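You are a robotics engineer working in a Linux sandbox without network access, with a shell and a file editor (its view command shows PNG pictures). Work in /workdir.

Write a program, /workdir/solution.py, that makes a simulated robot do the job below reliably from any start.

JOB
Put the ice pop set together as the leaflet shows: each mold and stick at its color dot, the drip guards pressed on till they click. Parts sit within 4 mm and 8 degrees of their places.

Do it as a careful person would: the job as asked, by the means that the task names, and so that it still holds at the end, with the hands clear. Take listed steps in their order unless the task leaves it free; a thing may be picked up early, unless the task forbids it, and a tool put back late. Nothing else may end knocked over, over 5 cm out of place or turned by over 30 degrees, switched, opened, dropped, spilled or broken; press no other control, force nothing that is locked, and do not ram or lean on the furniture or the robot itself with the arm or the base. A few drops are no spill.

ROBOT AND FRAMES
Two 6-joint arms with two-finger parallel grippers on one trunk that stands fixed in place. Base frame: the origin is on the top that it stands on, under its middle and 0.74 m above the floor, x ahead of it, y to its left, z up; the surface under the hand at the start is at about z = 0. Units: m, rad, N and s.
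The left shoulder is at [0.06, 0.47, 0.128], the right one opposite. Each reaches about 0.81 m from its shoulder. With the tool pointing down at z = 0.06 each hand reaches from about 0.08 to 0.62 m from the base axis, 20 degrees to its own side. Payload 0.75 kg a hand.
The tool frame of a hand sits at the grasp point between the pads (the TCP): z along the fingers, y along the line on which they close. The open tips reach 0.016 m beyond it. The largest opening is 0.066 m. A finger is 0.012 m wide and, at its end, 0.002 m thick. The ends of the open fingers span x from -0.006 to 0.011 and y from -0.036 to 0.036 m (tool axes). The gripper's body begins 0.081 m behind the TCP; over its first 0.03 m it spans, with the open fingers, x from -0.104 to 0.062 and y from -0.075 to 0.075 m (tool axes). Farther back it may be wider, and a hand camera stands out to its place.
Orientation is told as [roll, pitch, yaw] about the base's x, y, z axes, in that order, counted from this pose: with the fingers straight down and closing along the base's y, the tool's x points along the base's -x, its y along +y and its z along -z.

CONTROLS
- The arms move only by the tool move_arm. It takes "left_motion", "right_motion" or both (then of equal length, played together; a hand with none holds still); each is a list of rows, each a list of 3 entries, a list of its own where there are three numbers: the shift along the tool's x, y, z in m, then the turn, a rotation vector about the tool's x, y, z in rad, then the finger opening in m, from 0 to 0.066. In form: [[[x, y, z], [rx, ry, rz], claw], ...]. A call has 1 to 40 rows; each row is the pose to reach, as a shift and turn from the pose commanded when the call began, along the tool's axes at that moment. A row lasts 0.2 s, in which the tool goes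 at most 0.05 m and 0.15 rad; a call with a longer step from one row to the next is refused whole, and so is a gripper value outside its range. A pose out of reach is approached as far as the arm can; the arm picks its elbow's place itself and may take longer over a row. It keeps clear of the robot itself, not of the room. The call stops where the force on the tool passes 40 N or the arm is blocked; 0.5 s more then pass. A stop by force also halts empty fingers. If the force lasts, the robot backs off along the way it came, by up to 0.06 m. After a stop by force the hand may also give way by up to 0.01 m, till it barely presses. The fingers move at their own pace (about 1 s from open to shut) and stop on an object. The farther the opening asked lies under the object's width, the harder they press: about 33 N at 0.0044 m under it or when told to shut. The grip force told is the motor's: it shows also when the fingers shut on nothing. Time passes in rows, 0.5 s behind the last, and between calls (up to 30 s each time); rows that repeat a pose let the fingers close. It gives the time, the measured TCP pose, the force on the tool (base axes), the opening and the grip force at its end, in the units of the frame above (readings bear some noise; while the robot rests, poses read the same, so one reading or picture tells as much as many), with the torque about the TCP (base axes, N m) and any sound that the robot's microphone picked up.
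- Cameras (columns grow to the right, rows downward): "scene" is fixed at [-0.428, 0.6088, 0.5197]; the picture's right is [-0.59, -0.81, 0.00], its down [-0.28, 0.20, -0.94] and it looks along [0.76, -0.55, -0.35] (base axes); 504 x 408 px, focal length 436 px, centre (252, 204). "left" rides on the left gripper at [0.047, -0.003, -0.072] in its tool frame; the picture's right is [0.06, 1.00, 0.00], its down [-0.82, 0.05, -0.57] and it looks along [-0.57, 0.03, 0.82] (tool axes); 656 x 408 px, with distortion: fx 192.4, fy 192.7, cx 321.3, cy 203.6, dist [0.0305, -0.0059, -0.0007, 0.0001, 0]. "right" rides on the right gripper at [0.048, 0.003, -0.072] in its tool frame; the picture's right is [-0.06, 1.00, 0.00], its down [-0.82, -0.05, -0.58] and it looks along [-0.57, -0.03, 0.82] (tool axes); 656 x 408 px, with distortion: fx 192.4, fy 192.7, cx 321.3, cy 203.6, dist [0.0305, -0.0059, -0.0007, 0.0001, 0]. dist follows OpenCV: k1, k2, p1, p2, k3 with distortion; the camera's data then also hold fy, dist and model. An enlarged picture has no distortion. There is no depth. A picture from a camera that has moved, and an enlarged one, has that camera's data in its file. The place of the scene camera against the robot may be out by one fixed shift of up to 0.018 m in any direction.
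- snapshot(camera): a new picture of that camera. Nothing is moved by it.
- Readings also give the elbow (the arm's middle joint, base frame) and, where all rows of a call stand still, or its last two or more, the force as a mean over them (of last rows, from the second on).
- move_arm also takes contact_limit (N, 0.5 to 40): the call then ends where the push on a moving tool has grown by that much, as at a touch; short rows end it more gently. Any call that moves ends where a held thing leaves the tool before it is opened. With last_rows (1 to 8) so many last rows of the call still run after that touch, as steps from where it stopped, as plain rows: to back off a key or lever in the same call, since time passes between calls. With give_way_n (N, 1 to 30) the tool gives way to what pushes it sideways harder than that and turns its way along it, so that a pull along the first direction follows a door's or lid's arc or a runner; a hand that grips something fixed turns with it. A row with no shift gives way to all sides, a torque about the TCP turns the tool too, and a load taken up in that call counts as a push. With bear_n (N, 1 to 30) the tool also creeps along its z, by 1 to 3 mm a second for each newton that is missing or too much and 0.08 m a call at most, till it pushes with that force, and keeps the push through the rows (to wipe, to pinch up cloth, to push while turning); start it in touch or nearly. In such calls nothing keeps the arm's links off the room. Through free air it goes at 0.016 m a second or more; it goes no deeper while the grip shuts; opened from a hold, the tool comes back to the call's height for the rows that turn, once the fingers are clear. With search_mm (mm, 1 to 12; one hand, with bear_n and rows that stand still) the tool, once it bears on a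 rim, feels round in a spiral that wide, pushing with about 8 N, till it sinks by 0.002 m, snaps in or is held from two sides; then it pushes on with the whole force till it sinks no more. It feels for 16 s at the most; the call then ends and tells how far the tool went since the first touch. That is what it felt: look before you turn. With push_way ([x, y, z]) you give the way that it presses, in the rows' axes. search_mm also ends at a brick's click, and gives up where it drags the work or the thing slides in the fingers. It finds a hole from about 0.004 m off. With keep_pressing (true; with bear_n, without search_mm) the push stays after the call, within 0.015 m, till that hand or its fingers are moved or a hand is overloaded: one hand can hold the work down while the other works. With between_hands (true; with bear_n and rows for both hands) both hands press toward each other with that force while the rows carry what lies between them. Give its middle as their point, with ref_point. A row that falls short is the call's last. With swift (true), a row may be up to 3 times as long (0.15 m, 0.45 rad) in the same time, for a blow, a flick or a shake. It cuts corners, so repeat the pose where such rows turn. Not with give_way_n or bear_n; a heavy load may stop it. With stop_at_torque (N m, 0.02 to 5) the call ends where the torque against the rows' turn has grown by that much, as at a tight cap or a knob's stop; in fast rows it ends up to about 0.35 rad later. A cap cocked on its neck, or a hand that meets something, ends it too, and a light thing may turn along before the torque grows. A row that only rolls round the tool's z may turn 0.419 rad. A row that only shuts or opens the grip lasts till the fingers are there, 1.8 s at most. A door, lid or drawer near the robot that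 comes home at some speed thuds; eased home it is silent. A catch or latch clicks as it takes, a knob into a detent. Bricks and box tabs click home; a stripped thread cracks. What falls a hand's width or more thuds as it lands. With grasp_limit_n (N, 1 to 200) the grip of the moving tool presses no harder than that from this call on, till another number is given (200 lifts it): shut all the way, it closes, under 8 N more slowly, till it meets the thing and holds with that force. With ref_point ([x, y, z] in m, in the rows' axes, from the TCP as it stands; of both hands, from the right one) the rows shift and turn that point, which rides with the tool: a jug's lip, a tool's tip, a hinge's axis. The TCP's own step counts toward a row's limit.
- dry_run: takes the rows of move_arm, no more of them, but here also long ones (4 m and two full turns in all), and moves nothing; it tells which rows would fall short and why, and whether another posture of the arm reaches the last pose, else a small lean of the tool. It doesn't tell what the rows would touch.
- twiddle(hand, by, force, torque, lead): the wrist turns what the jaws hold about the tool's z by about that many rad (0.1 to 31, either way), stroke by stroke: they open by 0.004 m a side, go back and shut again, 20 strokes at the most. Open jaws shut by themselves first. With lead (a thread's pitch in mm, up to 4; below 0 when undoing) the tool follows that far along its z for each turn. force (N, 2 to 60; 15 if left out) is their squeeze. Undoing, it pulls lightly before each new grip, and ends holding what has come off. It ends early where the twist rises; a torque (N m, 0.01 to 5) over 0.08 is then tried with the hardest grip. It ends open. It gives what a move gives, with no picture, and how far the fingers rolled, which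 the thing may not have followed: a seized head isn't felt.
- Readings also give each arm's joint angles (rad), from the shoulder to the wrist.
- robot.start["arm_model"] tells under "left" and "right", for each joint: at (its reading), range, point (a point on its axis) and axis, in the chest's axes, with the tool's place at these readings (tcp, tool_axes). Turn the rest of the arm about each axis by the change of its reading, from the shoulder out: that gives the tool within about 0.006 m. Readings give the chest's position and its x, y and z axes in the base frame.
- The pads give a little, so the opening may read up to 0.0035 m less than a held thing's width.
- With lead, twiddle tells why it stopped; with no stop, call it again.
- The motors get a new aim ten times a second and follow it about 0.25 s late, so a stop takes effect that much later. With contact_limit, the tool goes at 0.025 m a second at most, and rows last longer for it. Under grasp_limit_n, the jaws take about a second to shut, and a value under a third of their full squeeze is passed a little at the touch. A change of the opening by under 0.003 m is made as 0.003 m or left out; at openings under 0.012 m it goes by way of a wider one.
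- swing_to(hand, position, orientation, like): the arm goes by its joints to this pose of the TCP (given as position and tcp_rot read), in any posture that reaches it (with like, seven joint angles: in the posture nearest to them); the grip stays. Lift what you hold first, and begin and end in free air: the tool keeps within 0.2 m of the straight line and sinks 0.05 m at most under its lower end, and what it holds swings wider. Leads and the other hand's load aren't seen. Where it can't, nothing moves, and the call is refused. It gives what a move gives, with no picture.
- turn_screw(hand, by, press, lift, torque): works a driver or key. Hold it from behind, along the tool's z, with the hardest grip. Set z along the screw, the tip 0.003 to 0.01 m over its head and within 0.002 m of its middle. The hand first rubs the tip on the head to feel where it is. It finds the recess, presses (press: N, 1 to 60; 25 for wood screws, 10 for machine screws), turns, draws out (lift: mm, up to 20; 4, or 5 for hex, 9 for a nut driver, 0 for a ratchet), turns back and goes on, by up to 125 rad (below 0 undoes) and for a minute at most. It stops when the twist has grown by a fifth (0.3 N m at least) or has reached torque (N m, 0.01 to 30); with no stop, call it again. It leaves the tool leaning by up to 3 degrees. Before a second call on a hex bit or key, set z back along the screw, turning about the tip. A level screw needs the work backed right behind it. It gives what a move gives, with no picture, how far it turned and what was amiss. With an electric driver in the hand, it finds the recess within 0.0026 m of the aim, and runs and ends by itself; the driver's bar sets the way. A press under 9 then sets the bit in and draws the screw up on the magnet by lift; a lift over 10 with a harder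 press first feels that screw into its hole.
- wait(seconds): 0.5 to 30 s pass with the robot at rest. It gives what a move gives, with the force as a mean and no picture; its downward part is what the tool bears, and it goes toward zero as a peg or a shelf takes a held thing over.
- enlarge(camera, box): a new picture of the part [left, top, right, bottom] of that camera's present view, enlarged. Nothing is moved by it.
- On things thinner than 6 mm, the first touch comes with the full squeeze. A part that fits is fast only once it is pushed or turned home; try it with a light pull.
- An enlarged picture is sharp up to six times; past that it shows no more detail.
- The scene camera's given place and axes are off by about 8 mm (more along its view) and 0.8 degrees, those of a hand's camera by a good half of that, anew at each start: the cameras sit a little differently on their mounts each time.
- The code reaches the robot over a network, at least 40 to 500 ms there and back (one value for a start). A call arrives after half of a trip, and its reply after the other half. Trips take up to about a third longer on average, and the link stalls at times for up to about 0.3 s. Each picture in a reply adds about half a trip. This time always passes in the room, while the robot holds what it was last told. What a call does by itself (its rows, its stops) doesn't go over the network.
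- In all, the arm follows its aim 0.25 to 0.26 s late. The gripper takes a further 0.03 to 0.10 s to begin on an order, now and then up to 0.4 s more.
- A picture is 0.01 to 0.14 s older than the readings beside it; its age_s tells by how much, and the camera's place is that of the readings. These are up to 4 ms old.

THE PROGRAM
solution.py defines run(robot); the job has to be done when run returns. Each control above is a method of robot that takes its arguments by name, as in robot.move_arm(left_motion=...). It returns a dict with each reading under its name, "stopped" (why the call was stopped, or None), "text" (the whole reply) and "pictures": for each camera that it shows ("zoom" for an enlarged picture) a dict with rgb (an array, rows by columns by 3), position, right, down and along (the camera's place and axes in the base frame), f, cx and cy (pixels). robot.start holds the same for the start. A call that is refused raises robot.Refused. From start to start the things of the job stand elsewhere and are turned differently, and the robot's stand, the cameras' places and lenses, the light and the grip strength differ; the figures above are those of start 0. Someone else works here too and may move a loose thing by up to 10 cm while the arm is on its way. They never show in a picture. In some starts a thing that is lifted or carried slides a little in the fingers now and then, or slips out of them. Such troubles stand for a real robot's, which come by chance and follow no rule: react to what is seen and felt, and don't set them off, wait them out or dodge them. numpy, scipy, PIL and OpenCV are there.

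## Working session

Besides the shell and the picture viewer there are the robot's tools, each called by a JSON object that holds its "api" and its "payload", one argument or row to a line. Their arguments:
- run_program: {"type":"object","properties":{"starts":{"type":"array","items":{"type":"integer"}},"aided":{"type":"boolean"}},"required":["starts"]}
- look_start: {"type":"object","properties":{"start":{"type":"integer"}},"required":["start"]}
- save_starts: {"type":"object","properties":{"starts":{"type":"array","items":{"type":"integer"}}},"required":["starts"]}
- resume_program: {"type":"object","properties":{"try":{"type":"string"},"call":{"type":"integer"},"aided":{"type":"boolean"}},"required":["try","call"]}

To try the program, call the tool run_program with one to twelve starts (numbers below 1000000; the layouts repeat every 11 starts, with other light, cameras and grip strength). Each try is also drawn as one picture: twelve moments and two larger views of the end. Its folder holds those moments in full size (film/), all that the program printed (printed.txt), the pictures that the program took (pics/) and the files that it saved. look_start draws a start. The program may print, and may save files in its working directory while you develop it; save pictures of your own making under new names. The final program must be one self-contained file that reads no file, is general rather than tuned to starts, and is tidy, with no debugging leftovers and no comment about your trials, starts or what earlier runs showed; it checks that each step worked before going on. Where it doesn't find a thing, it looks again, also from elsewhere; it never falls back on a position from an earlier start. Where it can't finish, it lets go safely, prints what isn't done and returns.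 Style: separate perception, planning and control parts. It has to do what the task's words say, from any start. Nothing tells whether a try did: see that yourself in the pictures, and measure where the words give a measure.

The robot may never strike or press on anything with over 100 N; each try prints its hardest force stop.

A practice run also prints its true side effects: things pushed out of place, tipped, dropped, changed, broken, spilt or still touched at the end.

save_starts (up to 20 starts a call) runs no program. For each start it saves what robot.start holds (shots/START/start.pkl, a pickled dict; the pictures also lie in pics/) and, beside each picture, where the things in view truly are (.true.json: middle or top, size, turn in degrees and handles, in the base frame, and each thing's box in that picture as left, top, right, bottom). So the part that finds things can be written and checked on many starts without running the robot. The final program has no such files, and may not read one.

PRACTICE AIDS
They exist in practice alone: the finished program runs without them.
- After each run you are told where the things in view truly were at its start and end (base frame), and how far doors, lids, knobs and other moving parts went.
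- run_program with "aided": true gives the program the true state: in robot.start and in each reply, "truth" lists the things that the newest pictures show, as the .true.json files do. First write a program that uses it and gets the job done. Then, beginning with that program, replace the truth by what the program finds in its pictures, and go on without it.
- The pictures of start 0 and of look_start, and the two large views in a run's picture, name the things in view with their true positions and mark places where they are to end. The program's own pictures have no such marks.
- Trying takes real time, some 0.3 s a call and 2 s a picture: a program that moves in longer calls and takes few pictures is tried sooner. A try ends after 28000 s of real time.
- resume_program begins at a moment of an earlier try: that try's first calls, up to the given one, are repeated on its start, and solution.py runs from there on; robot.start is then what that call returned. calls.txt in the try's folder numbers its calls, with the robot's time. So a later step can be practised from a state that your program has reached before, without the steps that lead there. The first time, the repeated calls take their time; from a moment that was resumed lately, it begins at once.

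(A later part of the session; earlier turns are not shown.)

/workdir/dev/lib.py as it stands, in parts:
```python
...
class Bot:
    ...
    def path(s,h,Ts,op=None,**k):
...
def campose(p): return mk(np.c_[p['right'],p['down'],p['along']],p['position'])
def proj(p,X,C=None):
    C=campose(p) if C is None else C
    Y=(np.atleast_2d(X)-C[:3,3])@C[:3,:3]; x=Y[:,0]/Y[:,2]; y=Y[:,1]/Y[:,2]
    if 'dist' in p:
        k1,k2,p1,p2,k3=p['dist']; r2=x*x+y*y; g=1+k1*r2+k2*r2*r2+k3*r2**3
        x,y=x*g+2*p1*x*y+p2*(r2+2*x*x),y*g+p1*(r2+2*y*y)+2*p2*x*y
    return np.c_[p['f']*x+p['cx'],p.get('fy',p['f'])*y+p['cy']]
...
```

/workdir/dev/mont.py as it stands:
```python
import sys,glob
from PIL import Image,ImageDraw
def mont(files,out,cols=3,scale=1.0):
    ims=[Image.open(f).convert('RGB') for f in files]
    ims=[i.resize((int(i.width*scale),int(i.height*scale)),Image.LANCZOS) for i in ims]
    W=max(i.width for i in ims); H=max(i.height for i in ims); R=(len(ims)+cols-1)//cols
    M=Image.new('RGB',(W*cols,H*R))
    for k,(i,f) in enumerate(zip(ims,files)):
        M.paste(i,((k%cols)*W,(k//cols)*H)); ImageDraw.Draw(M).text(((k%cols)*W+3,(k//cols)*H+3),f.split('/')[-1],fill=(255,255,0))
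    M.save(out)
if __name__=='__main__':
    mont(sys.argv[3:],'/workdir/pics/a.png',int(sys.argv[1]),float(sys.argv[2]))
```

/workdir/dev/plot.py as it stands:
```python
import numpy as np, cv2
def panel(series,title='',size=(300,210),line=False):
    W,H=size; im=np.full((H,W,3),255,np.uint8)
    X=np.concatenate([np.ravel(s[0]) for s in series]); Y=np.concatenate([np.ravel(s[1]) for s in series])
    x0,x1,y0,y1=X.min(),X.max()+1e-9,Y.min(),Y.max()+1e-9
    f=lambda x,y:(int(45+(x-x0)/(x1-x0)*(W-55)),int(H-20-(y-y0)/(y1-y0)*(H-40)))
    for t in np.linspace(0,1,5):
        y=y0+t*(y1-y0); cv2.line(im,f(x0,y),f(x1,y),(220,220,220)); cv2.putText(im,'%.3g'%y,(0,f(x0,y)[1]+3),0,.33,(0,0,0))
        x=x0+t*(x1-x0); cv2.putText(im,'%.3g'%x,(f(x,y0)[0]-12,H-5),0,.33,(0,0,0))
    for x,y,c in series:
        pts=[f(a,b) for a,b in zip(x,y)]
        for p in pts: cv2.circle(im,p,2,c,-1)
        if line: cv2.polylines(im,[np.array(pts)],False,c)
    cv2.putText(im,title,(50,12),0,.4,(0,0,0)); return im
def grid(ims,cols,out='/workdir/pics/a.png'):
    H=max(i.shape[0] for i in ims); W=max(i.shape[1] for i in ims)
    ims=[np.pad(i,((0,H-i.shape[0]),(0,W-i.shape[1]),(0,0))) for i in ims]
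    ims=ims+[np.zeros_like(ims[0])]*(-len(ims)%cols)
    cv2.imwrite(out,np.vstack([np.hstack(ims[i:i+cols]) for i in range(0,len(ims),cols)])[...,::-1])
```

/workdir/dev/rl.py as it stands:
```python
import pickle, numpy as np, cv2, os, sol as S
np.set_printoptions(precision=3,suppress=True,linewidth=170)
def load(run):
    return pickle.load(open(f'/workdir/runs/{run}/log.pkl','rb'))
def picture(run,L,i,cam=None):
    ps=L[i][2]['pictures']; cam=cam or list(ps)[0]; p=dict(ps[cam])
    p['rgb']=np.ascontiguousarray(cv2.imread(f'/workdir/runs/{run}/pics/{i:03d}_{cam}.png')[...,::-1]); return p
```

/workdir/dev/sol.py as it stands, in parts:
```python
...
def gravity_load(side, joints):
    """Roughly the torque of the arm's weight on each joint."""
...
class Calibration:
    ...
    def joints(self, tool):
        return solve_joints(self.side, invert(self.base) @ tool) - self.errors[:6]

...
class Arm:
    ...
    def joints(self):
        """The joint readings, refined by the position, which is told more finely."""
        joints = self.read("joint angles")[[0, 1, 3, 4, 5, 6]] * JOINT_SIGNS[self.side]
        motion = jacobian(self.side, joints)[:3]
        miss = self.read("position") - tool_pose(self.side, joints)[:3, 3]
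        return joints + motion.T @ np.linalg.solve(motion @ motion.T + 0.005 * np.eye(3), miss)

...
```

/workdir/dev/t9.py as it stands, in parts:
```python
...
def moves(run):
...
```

```bash
cd /workdir/dev && cat > t10.py <<'E'
from t9 import *
import sys
class A(S.Arm):
    def __init__(s,r,h): s.side=h; s.link=type('L',(),{'readings':r})
def data(run):
    out={'left':[],'right':[]}
    for i,h,q,r,last in moves(run):
        if r['stopped'] or len(q)<6 or np.abs(q[-2]-q[-3]).max()>1e-6: continue
        d=np.sign(np.round(q[-2]-q[-1],6)); m=A(r,h).joints()
        out[h].append((m,d,q[-2]-m,S.gravity_load(h,m),i,np.abs(q[-2]-q[-1])))
    return out
if __name__=='__main__':
  for run in sys.argv[1:]:
    D=data(run)
    for h in D:
        m,d,y,g,idx,half=map(np.array,zip(*D[h])); print(run,h,len(m))
        for j in range(6):
            k=d[:,j]!=0; F=np.c_[np.ones(len(m)),g[:,j],d[:,j],d[:,j]*np.abs(g[:,j])][k]
            if j in(0,5): F[:,[1,3]]=0
            x=np.linalg.solve(F.T@F+np.diag([0,.3,0,1e0]),F.T@y[k,j]); print('   j',j,x*1000,'rms %.2f'%(1000*np.std(F@x-y[k,j])),'online rms %.2f'%(1000*np.sqrt(np.mean((y[k,j]-half[k,j]*d[k,j]-0)**2))) if 0 else '','g',g[:,j].min().round(1),g[:,j].max().round(1))
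E
python t10.py 015_start22 015_start23 015_start28
```

```text
015_start22 left 21
   j 0 [-0.383  0.     1.704  0.   ] rms 1.68  g 0.0 0.0
   j 1 [-2.304 -3.627 11.716  0.752] rms 2.47  g 2.1 7.8
   j 2 [-12.744   2.721   4.847  -0.107] rms 4.19  g 2.9 3.3
   j 3 [-0.955 -8.311  0.05   0.977] rms 2.14  g -0.4 0.4
   j 4 [-2.109 -0.17   0.511 -0.096] rms 2.99  g -0.1 0.2
   j 5 [-1.506  0.     2.333  0.   ] rms 3.02  g -0.0 0.0
015_start22 right 21
   j 0 [0.111 0.    2.917 0.   ] rms 1.66  g 0.0 0.0
   j 1 [-2.149 -3.608 10.499  1.216] rms 3.16  g 2.0 7.7
   j 2 [-3.114 -1.059  1.221  1.528] rms 3.63  g 2.9 3.3
   j 3 [-0.018 -9.316  1.172  0.813] rms 1.77  g -0.4 0.4
   j 4 [-0.002 -0.68   1.184  0.976] rms 2.80  g -0.1 0.2
   j 5 [0.079 0.    3.29  0.   ] rms 2.00  g -0.0 0.0
015_start23 left 21
   j 0 [-0.109  0.     3.533  0.   ] rms 1.68  g 0.0 0.0
   j 1 [-4.893 -3.222  8.479  1.706] rms 2.86  g 2.0 7.5
   j 2 [-19.535   4.569   2.928   1.208] rms 3.01  g 2.9 3.4
   j 3 [-0.163 -9.802  2.407  2.377] rms 2.26  g -0.4 0.4
   j 4 [ 0.08  -1.078  3.432  0.849] rms 2.34  g -0.1 0.2
   j 5 [-0.561  0.     4.002  0.   ] rms 3.22  g -0.0 0.0
015_start23 right 21
   j 0 [0.678 0.    2.284 0.   ] rms 2.02  g 0.0 0.0
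   j 1 [-6.561 -2.609  7.356  2.178] rms 2.58  g 1.8 7.4
   j 2 [-16.137   3.453   4.93    0.217] rms 3.28  g 2.9 3.2
   j 3 [ -0.613 -10.949   0.219  -1.956] rms 2.39  g -0.3 0.4
   j 4 [-1.195 -2.305  1.511 -0.501] rms 2.45  g -0.1 0.2
   j 5 [1.826 0.    2.305 0.   ] rms 2.67  g -0.0 0.0
015_start28 left 18
   j 0 [11.038  0.     5.629  0.   ] rms 9.09  g 0.0 0.0
   j 1 [-1.617 -1.117  1.996  2.588] rms 5.15  g 2.1 7.4
   j 2 [-12.802  -2.338  21.405  -4.598] rms 5.66  g 3.0 3.4
   j 3 [-14.961  -0.652  -2.323   1.219] rms 14.38  g -0.2 0.4
   j 4 [ 3.419 -0.7   -1.111  2.608] rms 6.84  g -0.0 0.4
   j 5 [-1.427  0.    26.934  0.   ] rms 42.48  g -0.0 0.0
015_start28 right 21
   j 0 [3.904 0.    3.441 0.   ] rms 2.44  g 0.0 0.0
   j 1 [-0.842 -4.102  9.009  1.423] rms 4.64  g 1.5 6.6
   j 2 [-1.363 -1.05   9.183 -1.333] rms 3.33  g 2.8 3.2
   j 3 [ -2.703 -12.522   2.132   1.754] rms 2.22  g -0.4 0.4
   j 4 [-1.644 -2.682  1.946  0.614] rms 2.40  g -0.2 0.0
   j 5 [4.94  0.    2.651 0.   ] rms 2.97  g -0.0 0.0
```

```bash
cd /workdir/dev && python - <<'E'
from t10 import *
for run,h in [('015_start22','right'),('015_start28','left')]:
    D=data(run)
    for m,d,y,g,i,half in D[h]: print(i,m.round(2),d.astype(int),(y*1000).round(1),'half',(half*1000).round(1))
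E
```

```text
4 [-0.12 -0.34  1.61  0.    1.88 -0.13] [-1  1 -1 -1  1 -1] [-5.1 -2.  -8.4 -1.9 -0.3 -1.4] half [ 2.2 11.7  8.   1.5  3.   3. ]
53 [ 0.43 -0.07  1.42  0.    1.8   0.44] [ 1  1 -1  0 -1  1] [  6.4  -1.1 -14.1  -2.1  -2.    5. ] half [ 2.6 10.8  6.7  0.   2.4  2.4]
55 [0.47 0.1  1.2  0.   1.84 2.04] [ 1  1 -1 -1  1  1] [  3.7  -0.6 -13.6  -3.8   0.9   4. ] half [ 4.4 12.4  7.3  1.6  1.6  3. ]
57 [ 0.77  0.39  0.78 -0.    1.98  2.34] [ 1  1 -1 -1  1  1] [ 1.7 -5.3 -6.7 -1.4 -2.3  5. ] half [ 4.  14.2  7.4  1.7  1.5  2.9]
59 [0.99 0.38 0.83 0.   1.95 1.  ] [ 1 -1  1  1 -1 -1] [  3.4 -43.   -6.1   0.1   5.1  -3.9] half [ 3.9 14.   7.1  1.6  1.2  3.1]
61 [ 1.06  0.29  0.93 -0.    1.92 -0.52] [ 1 -1  1 -1  1 -1] [  2.4 -40.   -2.1  -0.8   0.6  -2.2] half [ 3.9 17.9  2.1  1.2  0.3  3.6]
63 [ 1.31 -0.    1.33 -0.    1.81 -0.26] [ 1 -1  1  1 -1  1] [  2.8 -31.1  -5.3   1.4   0.4   3.4] half [ 3.8 15.6  3.3  1.   0.2  3.4]
65 [ 1.16 -0.33  1.67  0.    1.8   1.16] [-1 -1  1  0  1  1] [ -2.  -26.2  -1.5  -1.9  -0.6   6.8] half [ 3.8 12.3  2.8  0.   0.   3.1]
67 [ 1.31 -0.38  1.71  0.    1.81 -1.82] [ 1 -1  1 -1  1 -1] [  5.3 -21.1  -2.   -2.5   1.4  -2.2] half [ 3.4 12.6  3.4  1.   0.1  3.4]
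69 [ 2.04 -0.28  1.63 -0.01  1.8  -1.1 ] [ 1  1 -1 -1 -1  1] [ -0.4   6.  -16.5   2.7   0.3   1.3] half [ 3.4 12.9  3.4  1.1  0.3  3.6]
71 [ 2.14 -0.3   1.64  0.    1.8   0.57] [ 1 -1  1  1  1  1] [  1.5 -22.5  -2.6   1.1  -1.    0.5] half [ 3.2 13.3  4.   0.8  0.4  3.5]
73 [ 0.98  0.79  0.59  0.3   1.95 -0.5 ] [-1  1  1 -1 -1 -1] [ -3.  -16.9   8.5   5.7  -2.8  -8.3] half [ 3.3 20.7  4.4  0.6  0.3  3.3]
76 [0.57 0.39 1.32 0.65 1.6  0.01] [-1  1  1  1 -1 -1] [ -0.9 -10.5   1.    4.2  -6.8  -5.1] half [ 3.3 17.   5.   0.2  0.4  3.7]
79 [ 1.7  -0.29  2.16 -0.65  0.94 -0.61] [ 1  1  1 -1 -1  1] [ 2.3 -1.   1.5 -4.1 -5.2  4. ] half [ 3.  13.4  4.8  0.1  0.7  3.6]
82 [ 1.47  0.63  0.68 -0.3   2.03 -2.3 ] [-1  1 -1  1  1 -1] [-2.8 -6.6 -8.8 -0.3  1.9 -3.7] half [ 2.9 17.9  5.2  0.2  0.7  3.6]
85 [ 0.83 -0.43  2.26  0.57  0.88 -2.6 ] [-1 -1  1  1 -1 -1] [ -5.8 -25.    1.2   5.1   1.6  -2.1] half [ 2.8 12.3  5.1  0.4  0.9  3.6]
88 [ 0.62 -0.35  2.25  0.67  0.93  1.35] [-1  1 -1  1  1  1] [ -1.7   1.4 -10.9   3.7   1.1  -0. ] half [ 3.1 13.3  5.3  0.6  0.8  3.5]
91 [0.52 0.28 1.52 0.64 1.54 1.48] [-1  1 -1 -1  1  1] [ -2.9   2.5 -18.5   0.9   6.9   4.1] half [ 2.8 16.9  5.4  0.6  0.8  3.3]
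94 [ 1.73  0.2   1.52 -0.65  1.55  2.32] [ 1  1  1 -1 -1  1] [ 4.2 -1.8  2.  -6.2 -2.2  3. ] half [ 3.  16.9  5.8  0.6  1.1  3.5]
97 [ 1.72  0.25  1.45 -0.65  1.56  1.76] [-1  1 -1 -1  1 -1] [ -3.   -3.1 -12.2  -7.6   2.4  -1.5] half [ 3.1 17.1  6.1  0.7  1.4  3.3]
100 [-0.13 -0.34  1.61 -0.    1.87 -0.12] [-1 -1  1  1  1 -1] [ -1.  -22.6   0.    1.2   3.8  -1.7] half [ 3.2 13.6  6.4  0.8  1.6  3.1]
3 [ 0.08 -0.34  1.63 -0.02  1.9   0.22] [ 1  1 -1 -1  1  1] [ 42.8   4.4 -29.1  15.7 -19.6 -88.6] half [ 2.2 11.7  8.   1.5  3.   3. ]
11 [-0.97  0.35  0.82  0.03  1.93 -1.04] [-1  1 -1 -1 -1  1] [ -0.2  16.5 -32.5 -13.5   9.3  28.3] half [ 8.3 15.5 11.4  0.6  1.4 29.6]
13 [-1.06  0.29  0.95  0.01  1.91  0.5 ] [-1 -1  1  1 -1 -1] [ -3.1 -18.5 -20.5 -15.2   8.5 -40. ] half [14.9 18.3 11.9  5.6  1.7 47.3]
15 [-1.31  0.    1.32  0.01  1.81  0.24] [-1 -1  1  1 -1  1] [  3.5 -20.6 -13.5 -16.9   2.8  52.7] half [14.6 14.5  6.4  4.1  1.1 44.6]
17 [-1.16 -0.34  1.67  0.01  1.8  -1.17] [ 1 -1  1  1 -1  1] [ 27.3  -7.6  -8.9 -15.1   3.4  56.3] half [14.4 12.   7.5  3.2  0.3 47.9]
19 [-1.33 -0.37  1.7   0.01  1.81  1.8 ] [-1 -1  1  1 -1 -1] [ 15.4  -9.5  -8.7 -18.9   3.8 -23.8] half [13.6  9.6  8.2  2.8  0.  49.3]
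21 [-2.03 -0.27  1.62  0.    1.8   1.1 ] [-1  1 -1  1 -1  1] [ 10.9   0.7 -23.3 -15.6   1.5  59.9] half [12.  11.1  8.5  2.   0.4 45.5]
23 [-2.15 -0.29  1.64  0.01  1.8  -0.58] [-1 -1  1  1  1  1] [ 13.2 -26.1 -10.2 -14.2   0.8  61.3] half [12.1  9.5  7.7  1.9  0.3 46. ]
25 [-1.64  0.49  0.89  0.27  1.54 -1.1 ] [ 1  1  1 -1 -1  1] [ 18.    5.5 -20.1 -15.8   2.4  47. ] half [11.5 18.9  7.6  1.6  0.3 47.2]
28 [-1.01  0.43  1.25 -0.65  1.33 -0.39] [ 1 -1  1  1 -1 -1] [  9.6 -26.8 -15.7 -16.9   8.2 -39.4] half [ 9.3 18.1  7.1  2.   0.1 46.7]
31 [-1.67  0.61  0.9   0.27  1.42 -0.11] [-1  1  1 -1  1  1] [ -0.5   8.8 -28.  -16.8   9.9  47.6] half [ 8.6 19.9  7.2  1.7  0.4 45.3]
34 [-0.98  0.35  1.41 -0.67  1.28 -1.36] [ 1  1  1  1  1 -1] [  5.9   9.3 -15.  -14.6  10.3 -39.5] half [ 8.7 17.   6.4  1.8  0.7 45.1]
37 [-1.4  -0.14  2.07 -0.19  0.58 -2.32] [-1 -1  1 -1  1  1] [  2.3 -22.6  -7.3 -30.6   3.8  61.2] half [ 7.4 12.4  6.9  1.7  1.  44.4]
40 [-1.54 -0.12  1.97 -0.    0.62  1.58] [-1  1 -1 -1 -1 -1] [  7.2   6.  -20.6 -49.1  -2.4   0.4] half [ 7.  13.3  6.9  3.2  0.9 45.1]
43 [-1.54  0.19  1.39 -0.01  1.2   2.13] [ 1  1 -1  1 -1 -1] [ 14.6   7.8 -28.6 -24.    6.3 -22.7] half [ 7.1 16.4  6.1  5.3  1.  42.4]
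46 [-1.09  0.31  1.35 -0.65  1.3   1.65] [ 1  1 -1  1 -1  1] [  8.   12.6 -28.  -20.7   9.5  37.4] half [ 6.8 17.3  6.6  5.3  0.6 42.7]
49 [-1.07  0.24  1.51 -0.67  1.25  2.75] [ 1 -1  1  1  1 -1] [  6.8 -27.5  -8.7 -17.    9.7 -33.5] half [ 6.3 16.6  6.5  5.1  0.3 42.3]
52 [ 0.12 -0.36  1.6  -0.04  1.88  0.26] [ 1 -1  1 -1 -1  1] [ 17.   -1.8  -3.1  21.3  -2.7 -82.4] half [ 6.  10.7  6.7  5.1  0.5 41.6]
```

```bash
cd /workdir/dev && python - <<'E'
from t10 import *
L=load('015_start28')
for i in range(0,6):
    n,k,r=L[i]
    print(i,n,{a:(np.round(b,4).tolist() if a!='hand' and 'motion' not in a else len(b)) for a,b in k.items()})
    print('   ',{a:b for a,b in r.items() if a.startswith('left') or a in('stopped','clock')})
for i,h,q,r,last in moves('015_start28'):
    if i==3: print(q); print(r['text'][-600:])
E
```

```text
0 start {}
    {'stopped': None, 'clock': 0.0, 'left_position': [0.2919, 0.4121, 0.2053], 'left_tcp_rot': [0.003, 0.006, 0.0], 'left_wrist_force': [-0.6, -0.1, 0.2], 'left_torque': [-0.01, -0.01, -0.02], 'left_opening': 0.066, 'left_grasp_force': 0.2, 'left_joint angles': [0.246, -0.389, 0.0, 2.037, -0.002, 1.501, 0.246], 'left_elbow': [0.0029, 0.484, 0.428]}
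1 swing_to {'hand': 4, 'position': [0.2929, 0.4119, 0.2085], 'orientation': [0.0009, -0.0041, -0.0003], 'like': [0.246, -0.389, 0.0, 2.037, -0.002, 1.501, 0.246]}
    {'stopped': None, 'clock': 0.9, 'left_position': [0.2919, 0.4121, 0.2053], 'left_tcp_rot': [0.003, 0.006, 0.0], 'left_wrist_force': [-1.5, 0.8, -0.7], 'left_torque': [-0.1, -0.13, 0.01], 'left_opening': 0.066, 'left_grasp_force': 0.0, 'left_joint angles': [0.246, -0.389, 0.0, 2.037, -0.002, 1.501, 0.246], 'left_elbow': [0.0029, 0.484, 0.428]}
2 swing_to {'hand': 5, 'position': [0.3965, -0.4701, 0.2095], 'orientation': [-0.0032, -0.005, -0.0001], 'like': [0.002, -0.068, 0.0, 1.73, -0.003, 1.491, 0.002]}
    {'stopped': None, 'clock': 2.0, 'left_position': [0.292, 0.4121, 0.2053], 'left_tcp_rot': [0.003, 0.006, 0.0], 'left_wrist_force': [-1.5, 0.3, -0.9], 'left_torque': [-0.06, -0.14, -0.03], 'left_opening': 0.066, 'left_grasp_force': 0.1, 'left_joint angles': [0.246, -0.389, 0.0, 2.037, -0.002, 1.501, 0.246], 'left_elbow': [0.0029, 0.484, 0.428]}
3 move_arm {'left_motion': 10}
    {'stopped': None, 'clock': 4.9, 'left_position': [0.2954, 0.4865, 0.3155], 'left_tcp_rot': [-0.025, 0.035, -0.136], 'left_wrist_force': [-14.8, -17.8, -12.8], 'left_torque': [1.9, -0.16, -1.75], 'left_opening': 0.066, 'left_grasp_force': 0.1, 'left_joint angles': [-0.084, -0.34, 0.0, 1.628, 0.017, 1.895, -0.216], 'left_elbow': [0.016, 0.466, 0.4308], "left joints allow a turn about the tool's z of": [2.793, -3.142]}
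4 move_arm {'right_motion': 11}
    {'stopped': None, 'clock': 8.1, 'left_position': [0.2955, 0.4865, 0.3156], 'left_tcp_rot': [-0.024, 0.033, -0.138], 'left_wrist_force': [-13.6, -16.9, -12.8], 'left_torque': [2.0, 0.04, -1.77], 'left_opening': 0.066, 'left_grasp_force': 0.0, 'left_joint angles': [-0.084, -0.342, 0.0, 1.627, 0.017, 1.894, -0.216], 'left_elbow': [0.016, 0.466, 0.4308]}
5 move_arm {'left_motion': 11}
    {'stopped': 'stopped in row 4 (left hand): the force on the tool passed its limit at 40 N (the readings are from after the stop); the commanded pose is now the measured one', 'clock': 9.6, 'left_position': [0.3175, 0.4659, 0.3207], 'left_tcp_rot': [-0.01, 0.0, -0.101], 'left_wrist_force': [9.4, -3.2, 6.5], 'left_torque': [0.26, -0.31, -0.08], 'left_opening': 0.066, 'left_grasp_force': 0.1, 'left_joint angles': [0.007, -0.291, 0.0, 1.566, 0.01, 1.871, -0.091], 'left_elbow': [0.031, 0.4701, 0.4321], "left joints allow a turn about the tool's z of": [2.967, -3.142]}
[[-0.246 -0.395  2.031  0.002  1.502 -0.246]
 [-0.202 -0.378  1.975  0.002  1.547 -0.201]
 [-0.132 -0.37   1.894 -0.     1.617 -0.131]
 [-0.062 -0.361  1.814 -0.001  1.687 -0.061]
 [ 0.009 -0.352  1.733 -0.001  1.758  0.01 ]
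 [ 0.08  -0.343  1.651 -0.001  1.829  0.081]
 [ 0.116 -0.339  1.61  -0.001  1.865  0.117]
 [ 0.127 -0.337  1.598 -0.002  1.876  0.127]
 [ 0.127 -0.337  1.598 -0.002  1.876  0.127]
 [ 0.127 -0.337  1.598 -0.002  1.876  0.127]
 [ 0.124 -0.349  1.606 -0.     1.873  0.124]]
g: 0.066
left_grasp_force: 0.1
left_joint angles: [-0.084, -0.34, 0.0, 1.628, 0.017, 1.895, -0.216]
left_elbow: [0.016, 0.466, 0.4308]
right_position: [0.3959, -0.47, 0.2042]
right_tcp_rot: [-0.004, 0.009, 0.0]
right_wrist_force: [0.7, -0.5, 0.4]
right_torque: [0.05, 0.09, 0.02]
right_opening: 0.066
right_grasp_force: 0.1
right_joint angles: [0.002, -0.068, 0.0, 1.73, -0.003, 1.491, 0.002]
right_elbow: [0.0992, -0.4698, 0.4309]
left joints allow a turn about the tool's z of: [2.793, -3.142]
chest position: [-0.0001, 0.0001, 0.128]
chest axes: [[1.0, 0.0, 0.0], [0.0, 1.0, 0.0], [0.0, 0.0, 1.0]]
```

```bash
cd /workdir/dev && cat > t11.py <<'E'
from rl import *
import lib, sys
from plot import grid
ims=[]
for run in sys.argv[1:]:
    L=load(run); gx,gy=np.meshgrid(np.arange(0.95,-0.55,-0.0025),np.arange(0.85,-0.85,-0.0025),indexing='ij'); P=np.c_[gx.ravel(),gy.ravel(),0*gx.ravel()]
    acc=np.zeros((len(P),3)); w=np.zeros(len(P))
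    for i,(n,k,r) in enumerate(L):
        if n!='snapshot': continue
        p=picture(run,L,i); C=lib.campose(p); Yc=(P-C[:3,3])@C[:3,:3]; u=lib.proj(p,P); ok=(Yc[:,2]>0.05)&(np.abs(Yc[:,0]/Yc[:,2])<1.7)&(np.abs(Yc[:,1]/Yc[:,2])<1.1)&(u[:,0]>0)&(u[:,0]<655)&(u[:,1]>0)&(u[:,1]<407)
        ok&=(u[:,1]<150)|(np.abs(u[:,0]-325)<55+(u[:,1]-150)*.4)
        c=p['rgb'][u[ok,1].astype(int),u[ok,0].astype(int)]; ww=(C[2,3]/np.linalg.norm(Yc[ok],axis=1))**14*C[2,3]**4; acc[ok]+=c*ww[:,None]; w[ok]+=ww
    im=(acc/np.maximum(w,1e-30)[:,None]).reshape(*gx.shape,3).astype(np.uint8).copy()
    f=lambda x,y:(int((0.85-y)/0.0025),int((0.95-x)/0.0025))
    for x in np.arange(-.4,.9,.2):
        for y in np.arange(-.8,.81,.2): cv2.circle(im,f(x,y),2,(255,0,255),-1)
    cv2.circle(im,f(0,0),5,(255,255,0),1); ims.append(im)
grid(ims,3)
E
python t11.py 015_start22 015_start23 015_start28
```

```text
[ WARN:0@0.164] global loadsave.cpp:275 findDecoder imread_('/workdir/runs/015_start22/pics/006_left.png'): can't open/read file: check file path/integrity
Traceback (most recent call last):
  File "/workdir/dev/t11.py", line 10, in <module>
    p=picture(run,L,i); C=lib.campose(p); Yc=(P-C[:3,3])@C[:3,:3]; u=lib.proj(p,P); ok=(Yc[:,2]>0.05)&(np.abs(Yc[:,0]/Yc[:,2])<1.7)&(np.abs(Yc[:,1]/Yc[:,2])<1.1)&(u[:,0]>0)&(u[:,0]<655)&(u[:,1]>0)&(u[:,1]<407)
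  File "/workdir/dev/rl.py", line 7, in picture
    p['rgb']=np.ascontiguousarray(cv2.imread(f'/workdir/runs/{run}/pics/{i:03d}_{cam}.png')[...,::-1]); return p
                                  ~~~~~~~~~~~~~~~~~~~~~~~~~~~~~~~~~~~~~~~~~~~~~~~~~~~~~~~~~^^^^^^^^^^
TypeError: 'NoneType' object is not subscriptable
```

View /workdir/pics/a.png

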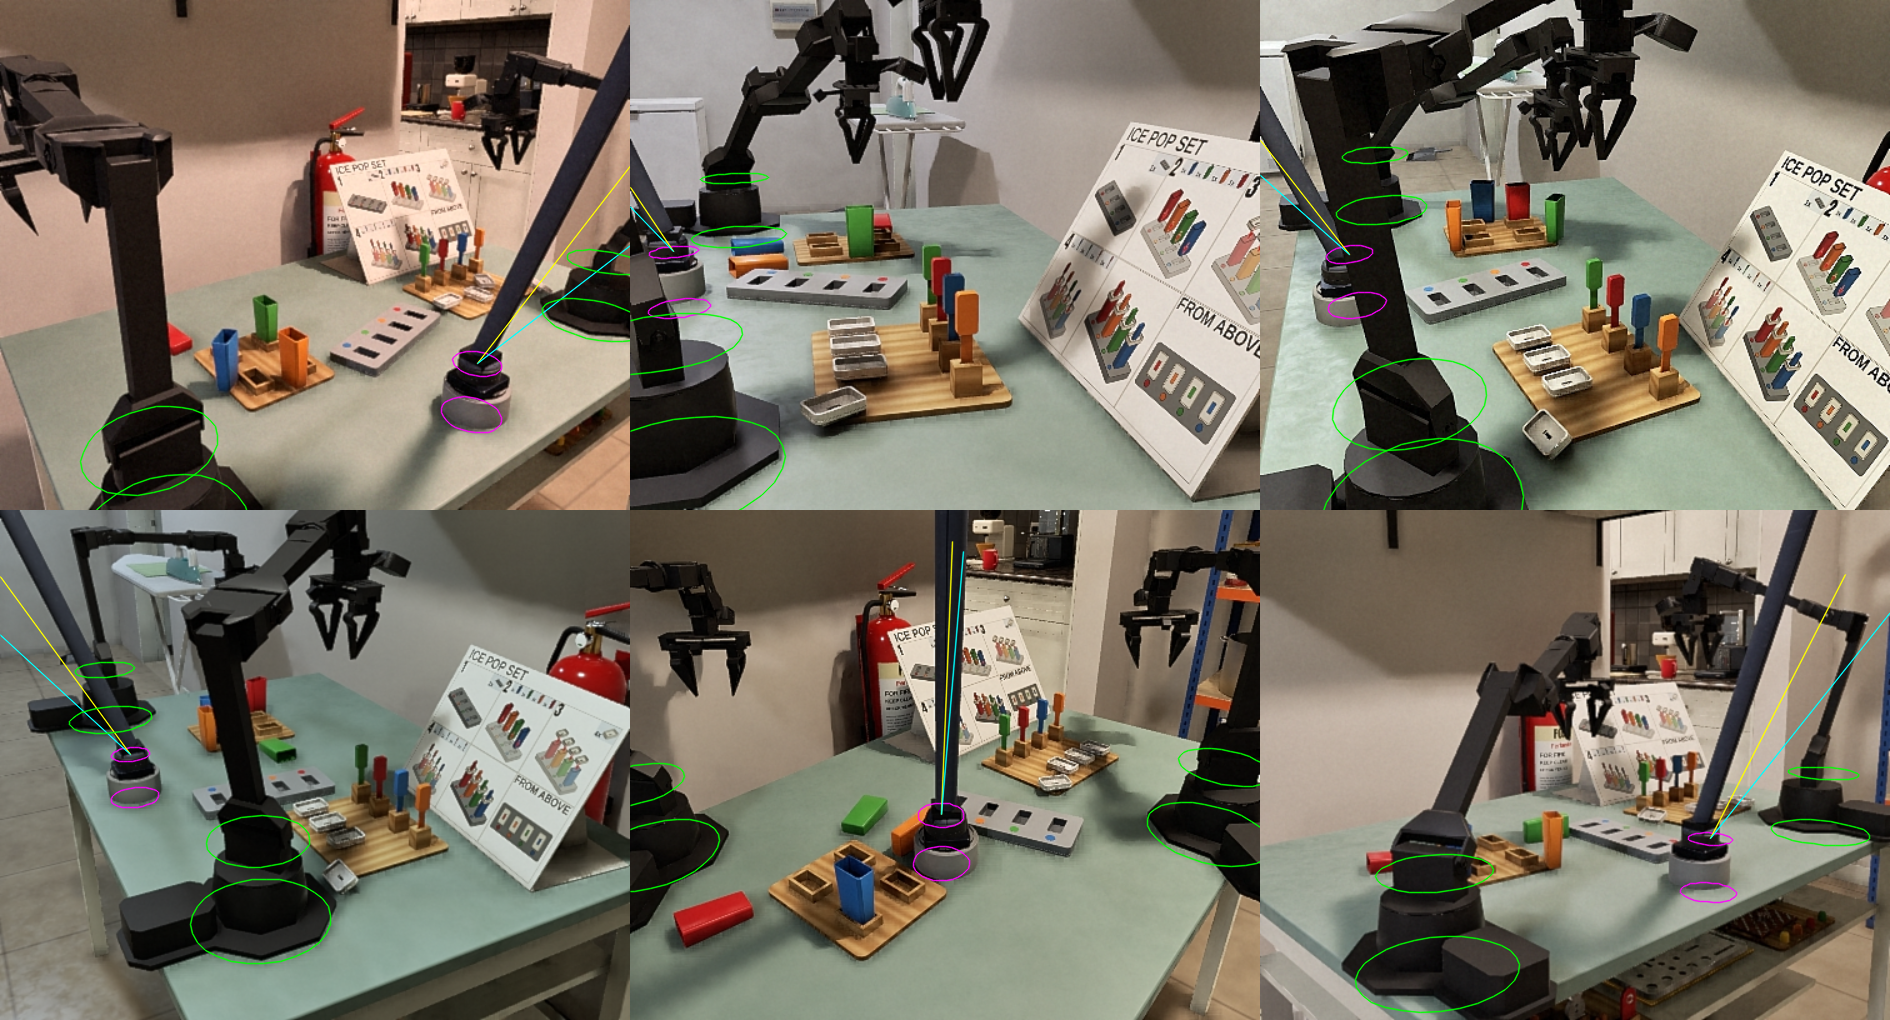

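```bash
cd /workdir && python dev/mont.py 3 0.95 runs/015_start28/pics/000_{scene,left,right}.png runs/015_start28/pics/0{06,08,10,12,14,16}_left.png && cp pics/a.png pics/b.png && cd dev && python t11.py 015_start22 015_start23 015_start28
```

```text
Traceback (most recent call last):
  File "/workdir/dev/mont.py", line 12, in <module>
    mont(sys.argv[3:],'/workdir/pics/a.png',int(sys.argv[1]),float(sys.argv[2]))
    ~~~~^^^^^^^^^^^^^^^^^^^^^^^^^^^^^^^^^^^^^^^^^^^^^^^^^^^^^^^^^^^^^^^^^^^^^^^^
  File "/workdir/dev/mont.py", line 4, in mont
    ims=[Image.open(f).convert('RGB') for f in files]
         ~~~~~~~~~~^^^
FileNotFoundError: [Errno 2] No such file or directory: 'runs/015_start28/pics/006_left.png'
```

View /workdir/pics/b.png

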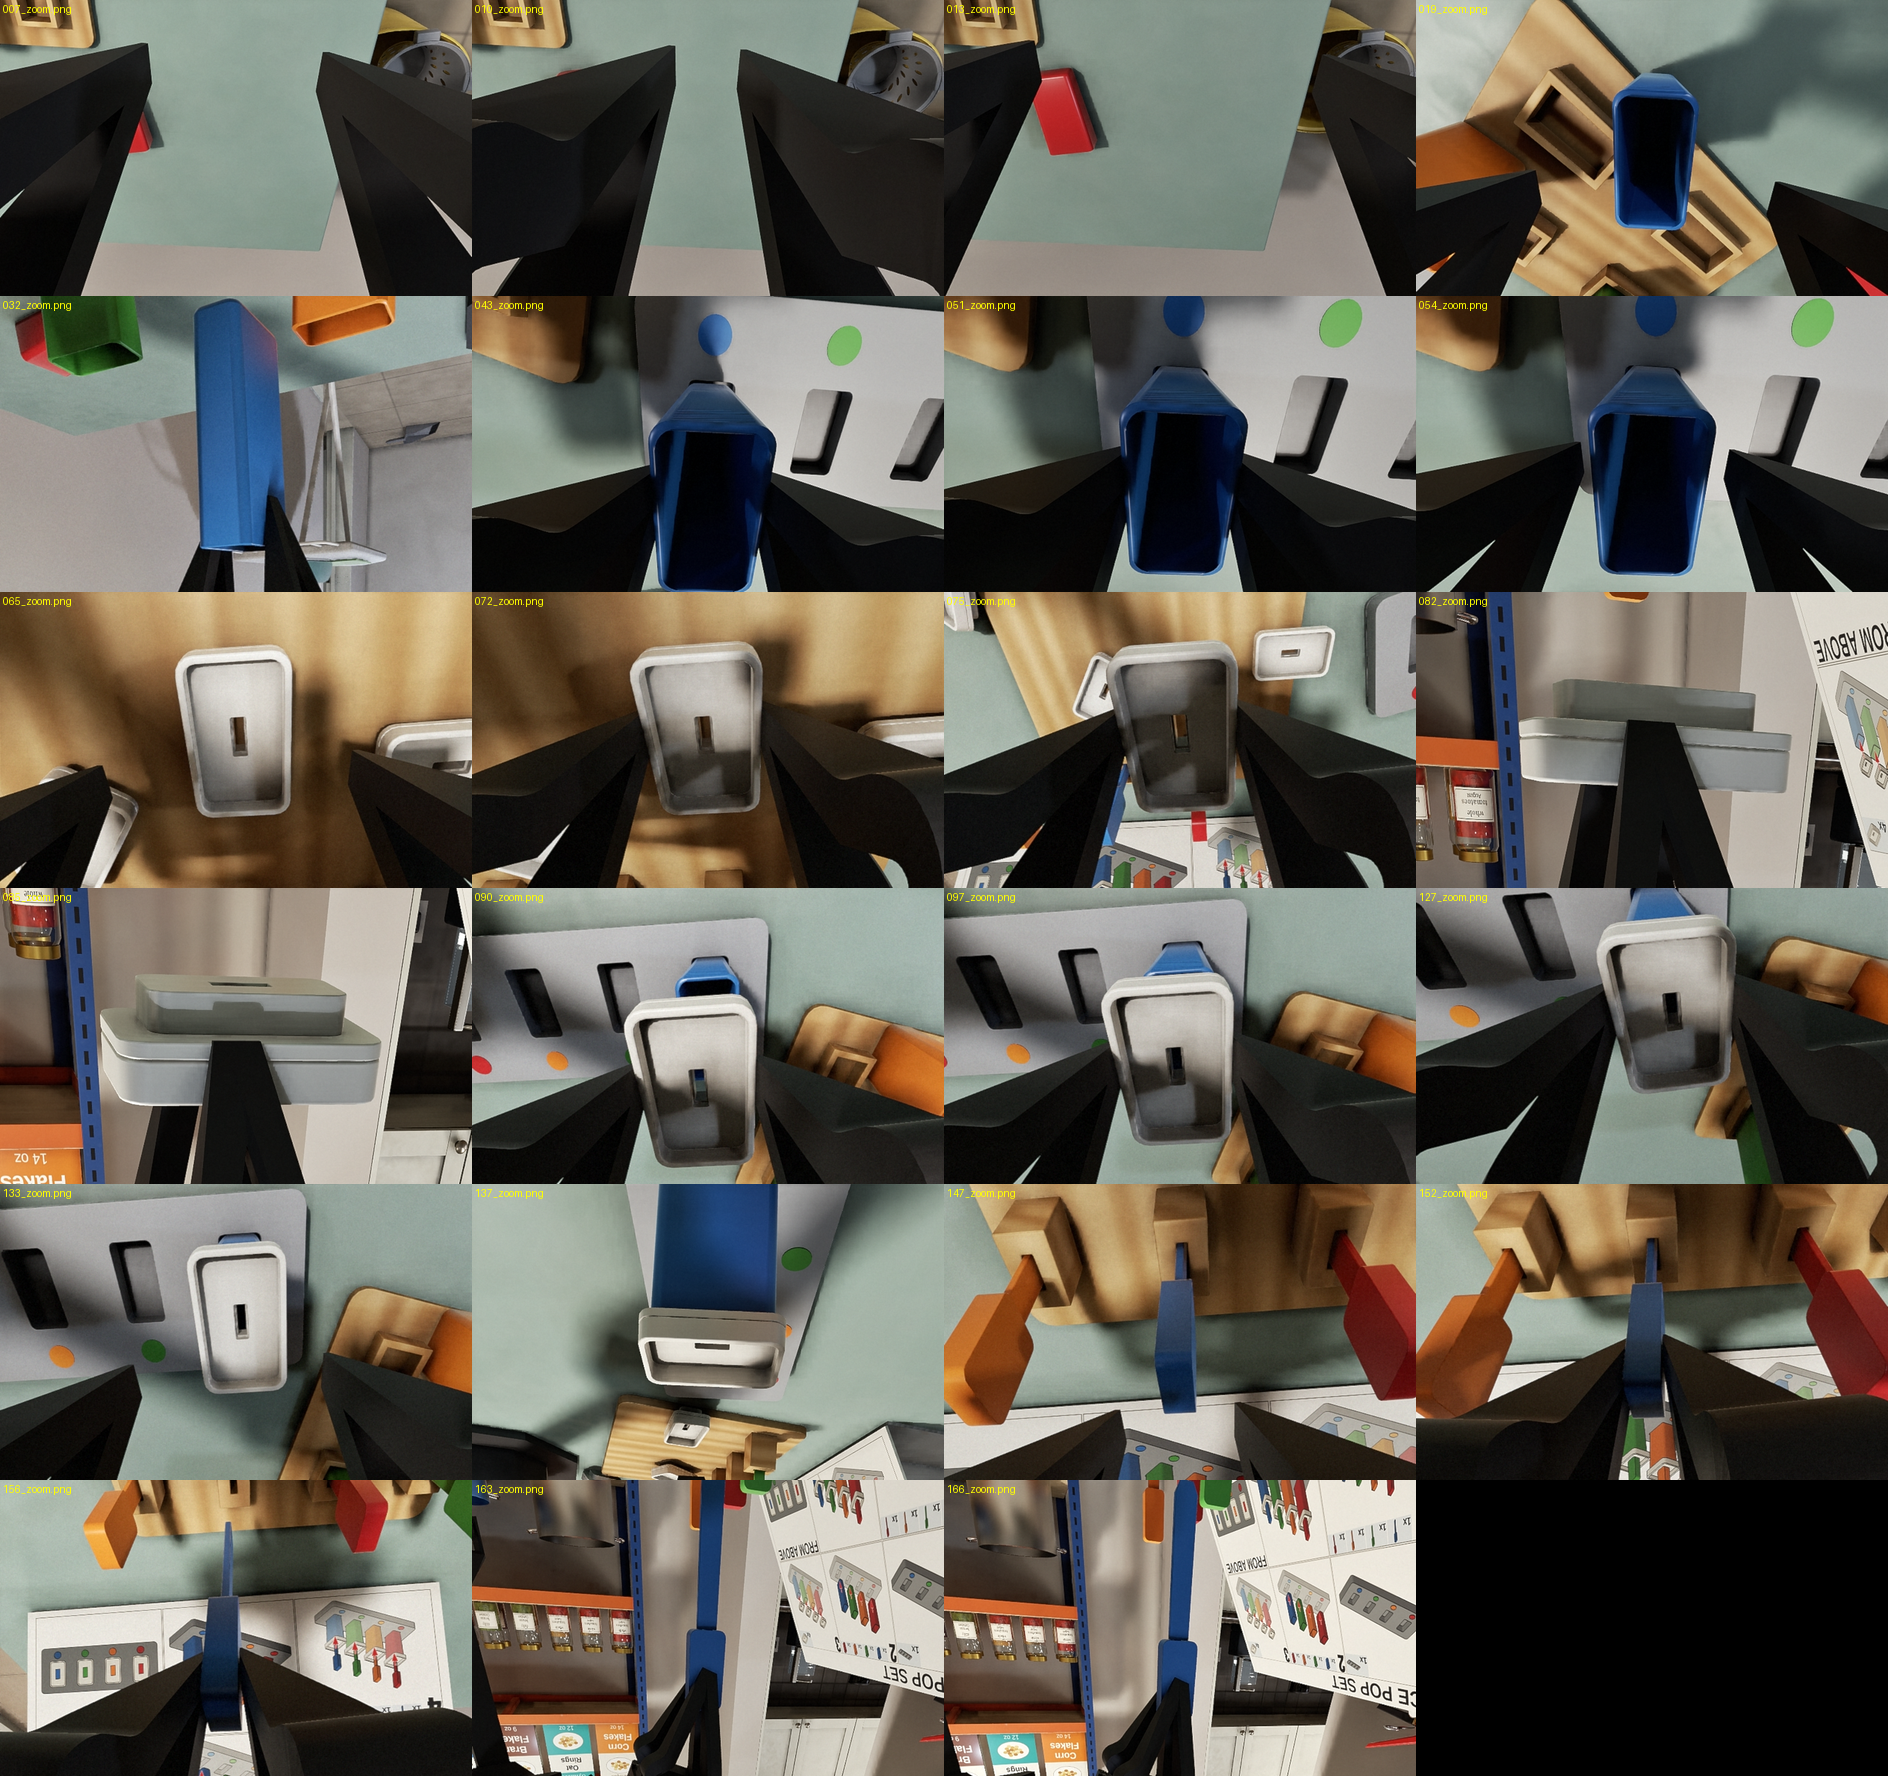

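```bash
cd /workdir && ls runs/015_start22 runs/015_start22/pics runs/015_start28/pics | tr '\n' ' '; echo; ls runs/006_start0/pics | wc -l; du -sh runs/015*
```

```text
runs/015_start22: calls.txt film film.png log.pkl notes.pkl pics printed.txt solution.py  runs/015_start22/pics: 000_left.json 000_left.png 000_right.json 000_right.png 000_scene.json 000_scene.png 007_left.json 007_left.png 010_left.json 010_left.png 012_left.json 012_left.png 015_left.json 015_left.png 018_left.json 018_left.png 020_left.json 020_left.png 023_left.json 023_left.png 026_left.json 026_left.png 028_left.json 028_left.png 031_left.json 031_left.png 034_left.json 034_left.png 035_zoom.json 035_zoom.png 037_left.json 037_left.png 038_zoom.json 038_zoom.png 041_left.json 041_left.png 042_zoom.json 042_zoom.png 044_left.json 044_left.png 045_zoom.json 045_zoom.png 048_left.json 048_left.png 049_zoom.json 049_zoom.png 052_left.json 052_left.png 053_zoom.json 053_zoom.png 055_left.json 055_left.png 056_zoom.json 056_zoom.png 060_left.json 060_left.png 061_zoom.json 061_zoom.png 063_left.json 063_left.png 064_zoom.json 064_zoom.png 068_right.json 068_right.png 071_right.json 071_right.png 073_right.json 073_right.png 076_right.json 076_right.png 078_right.json 078_right.png 081_right.json 081_right.png 083_right.json 083_right.png 086_right.json 086_right.png 088_right.json 088_right.png 091_right.json 091_right.png 093_right.json 093_right.png 094_zoom.json 094_zoom.png 097_right.json 097_right.png 098_zoom.json 098_zoom.png 100_right.json 100_right.png 101_zoom.json 101_zoom.png 104_right.json 104_right.png 105_zoom.json 105_zoom.png 107_right.json 107_right.png 108_zoom.json 108_zoom.png 111_right.json 111_right.png 112_zoom.json 112_zoom.png 114_right.json 114_right.png 115_zoom.json 115_zoom.png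 117_right.json 117_right.png 118_zoom.json 118_zoom.png 121_right.json 121_right.png 122_zoom.json 122_zoom.png  runs/015_start28/pics: 000_left.json 000_left.png 000_right.json 000_right.png 000_scene.json 000_scene.png 007_left.json 007_left.png 009_left.json 009_left.png 012_left.json 012_left.png 015_left.json 015_left.png 018_left.json 018_left.png 020_left.json 020_left.png 023_left.json 023_left.png 026_left.json 026_left.png 028_left.json 028_left.png 031_left.json 031_left.png 034_left.json 034_left.png 035_zoom.json 035_zoom.png 037_left.json 037_left.png 038_zoom.json 038_zoom.png 041_left.json 041_left.png 042_zoom.json 042_zoom.png 046_left.json 046_left.png 047_zoom.json 047_zoom.png 049_left.json 049_left.png 050_zoom.json 050_zoom.png 054_left.json 054_left.png 055_zoom.json 055_zoom.png 057_left.json 057_left.png 058_zoom.json 058_zoom.png 061_left.json 061_left.png 062_zoom.json 062_zoom.png 065_left.json 065_left.png 066_zoom.json 066_zoom.png 070_right.json 070_right.png 073_right.json 073_right.png 075_right.json 075_right.png 078_right.json 078_right.png 080_right.json 080_right.png 083_right.json 083_right.png 085_right.json 085_right.png 088_right.json 088_right.png 090_right.json 090_right.png 093_right.json 093_right.png 095_right.json 095_right.png 096_zoom.json 096_zoom.png 098_right.json 098_right.png 099_zoom.json 099_zoom.png 102_right.json 102_right.png 103_zoom.json 103_zoom.png 106_right.json 106_right.png 107_zoom.json 107_zoom.png 109_right.json 109_right.png 110_zoom.json 110_zoom.png 113_right.json 113_right.png 114_zoom.json 114_zoom.png 116_right.json 116_right.png 117_zoom.json 117_zoom.png 120_right.json 120_right.png 121_zoom.json 121_zoom.png 123_right.json 123_right.png 124_zoom.json 124_zoom.png 
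122
26M	runs/015_start22
27M	runs/015_start23
29M	runs/015_start28
```

```bash
cd /workdir/dev && cat > rl.py <<'E'
import pickle, numpy as np, cv2, os, glob, sol as S
np.set_printoptions(precision=3,suppress=True,linewidth=170)
def load(run):
    L=pickle.load(open(f'/workdir/runs/{run}/log.pkl','rb'))
    files=sorted((f for f in glob.glob(f'/workdir/runs/{run}/pics/*.png') if not os.path.basename(f).startswith('000_')),key=lambda f:int(os.path.basename(f).split('_')[0])); it=iter(files)
    for i,(n,k,r) in enumerate(L):
        if isinstance(r,dict):
            for c,p in r.get('pictures',{}).items(): p['file']=f'/workdir/runs/{run}/pics/000_{c}.png' if i==0 else next(it)
    return L
def picture(run,L,i,cam=None):
    ps=L[i][2]['pictures']; cam=cam or list(ps)[0]; p=dict(ps[cam])
    p['rgb']=np.ascontiguousarray(cv2.imread(p['file'])[...,::-1]); return p
E
cd .. && python dev/mont.py 3 0.8 runs/015_start28/pics/000_{scene,left,right}.png runs/015_start28/pics/0{07,09,12,15,18,20}_left.png && cp pics/a.png pics/b.png && cd dev && python t11.py 015_start22 015_start23 015_start28 && echo ok
```

```text
ok
```

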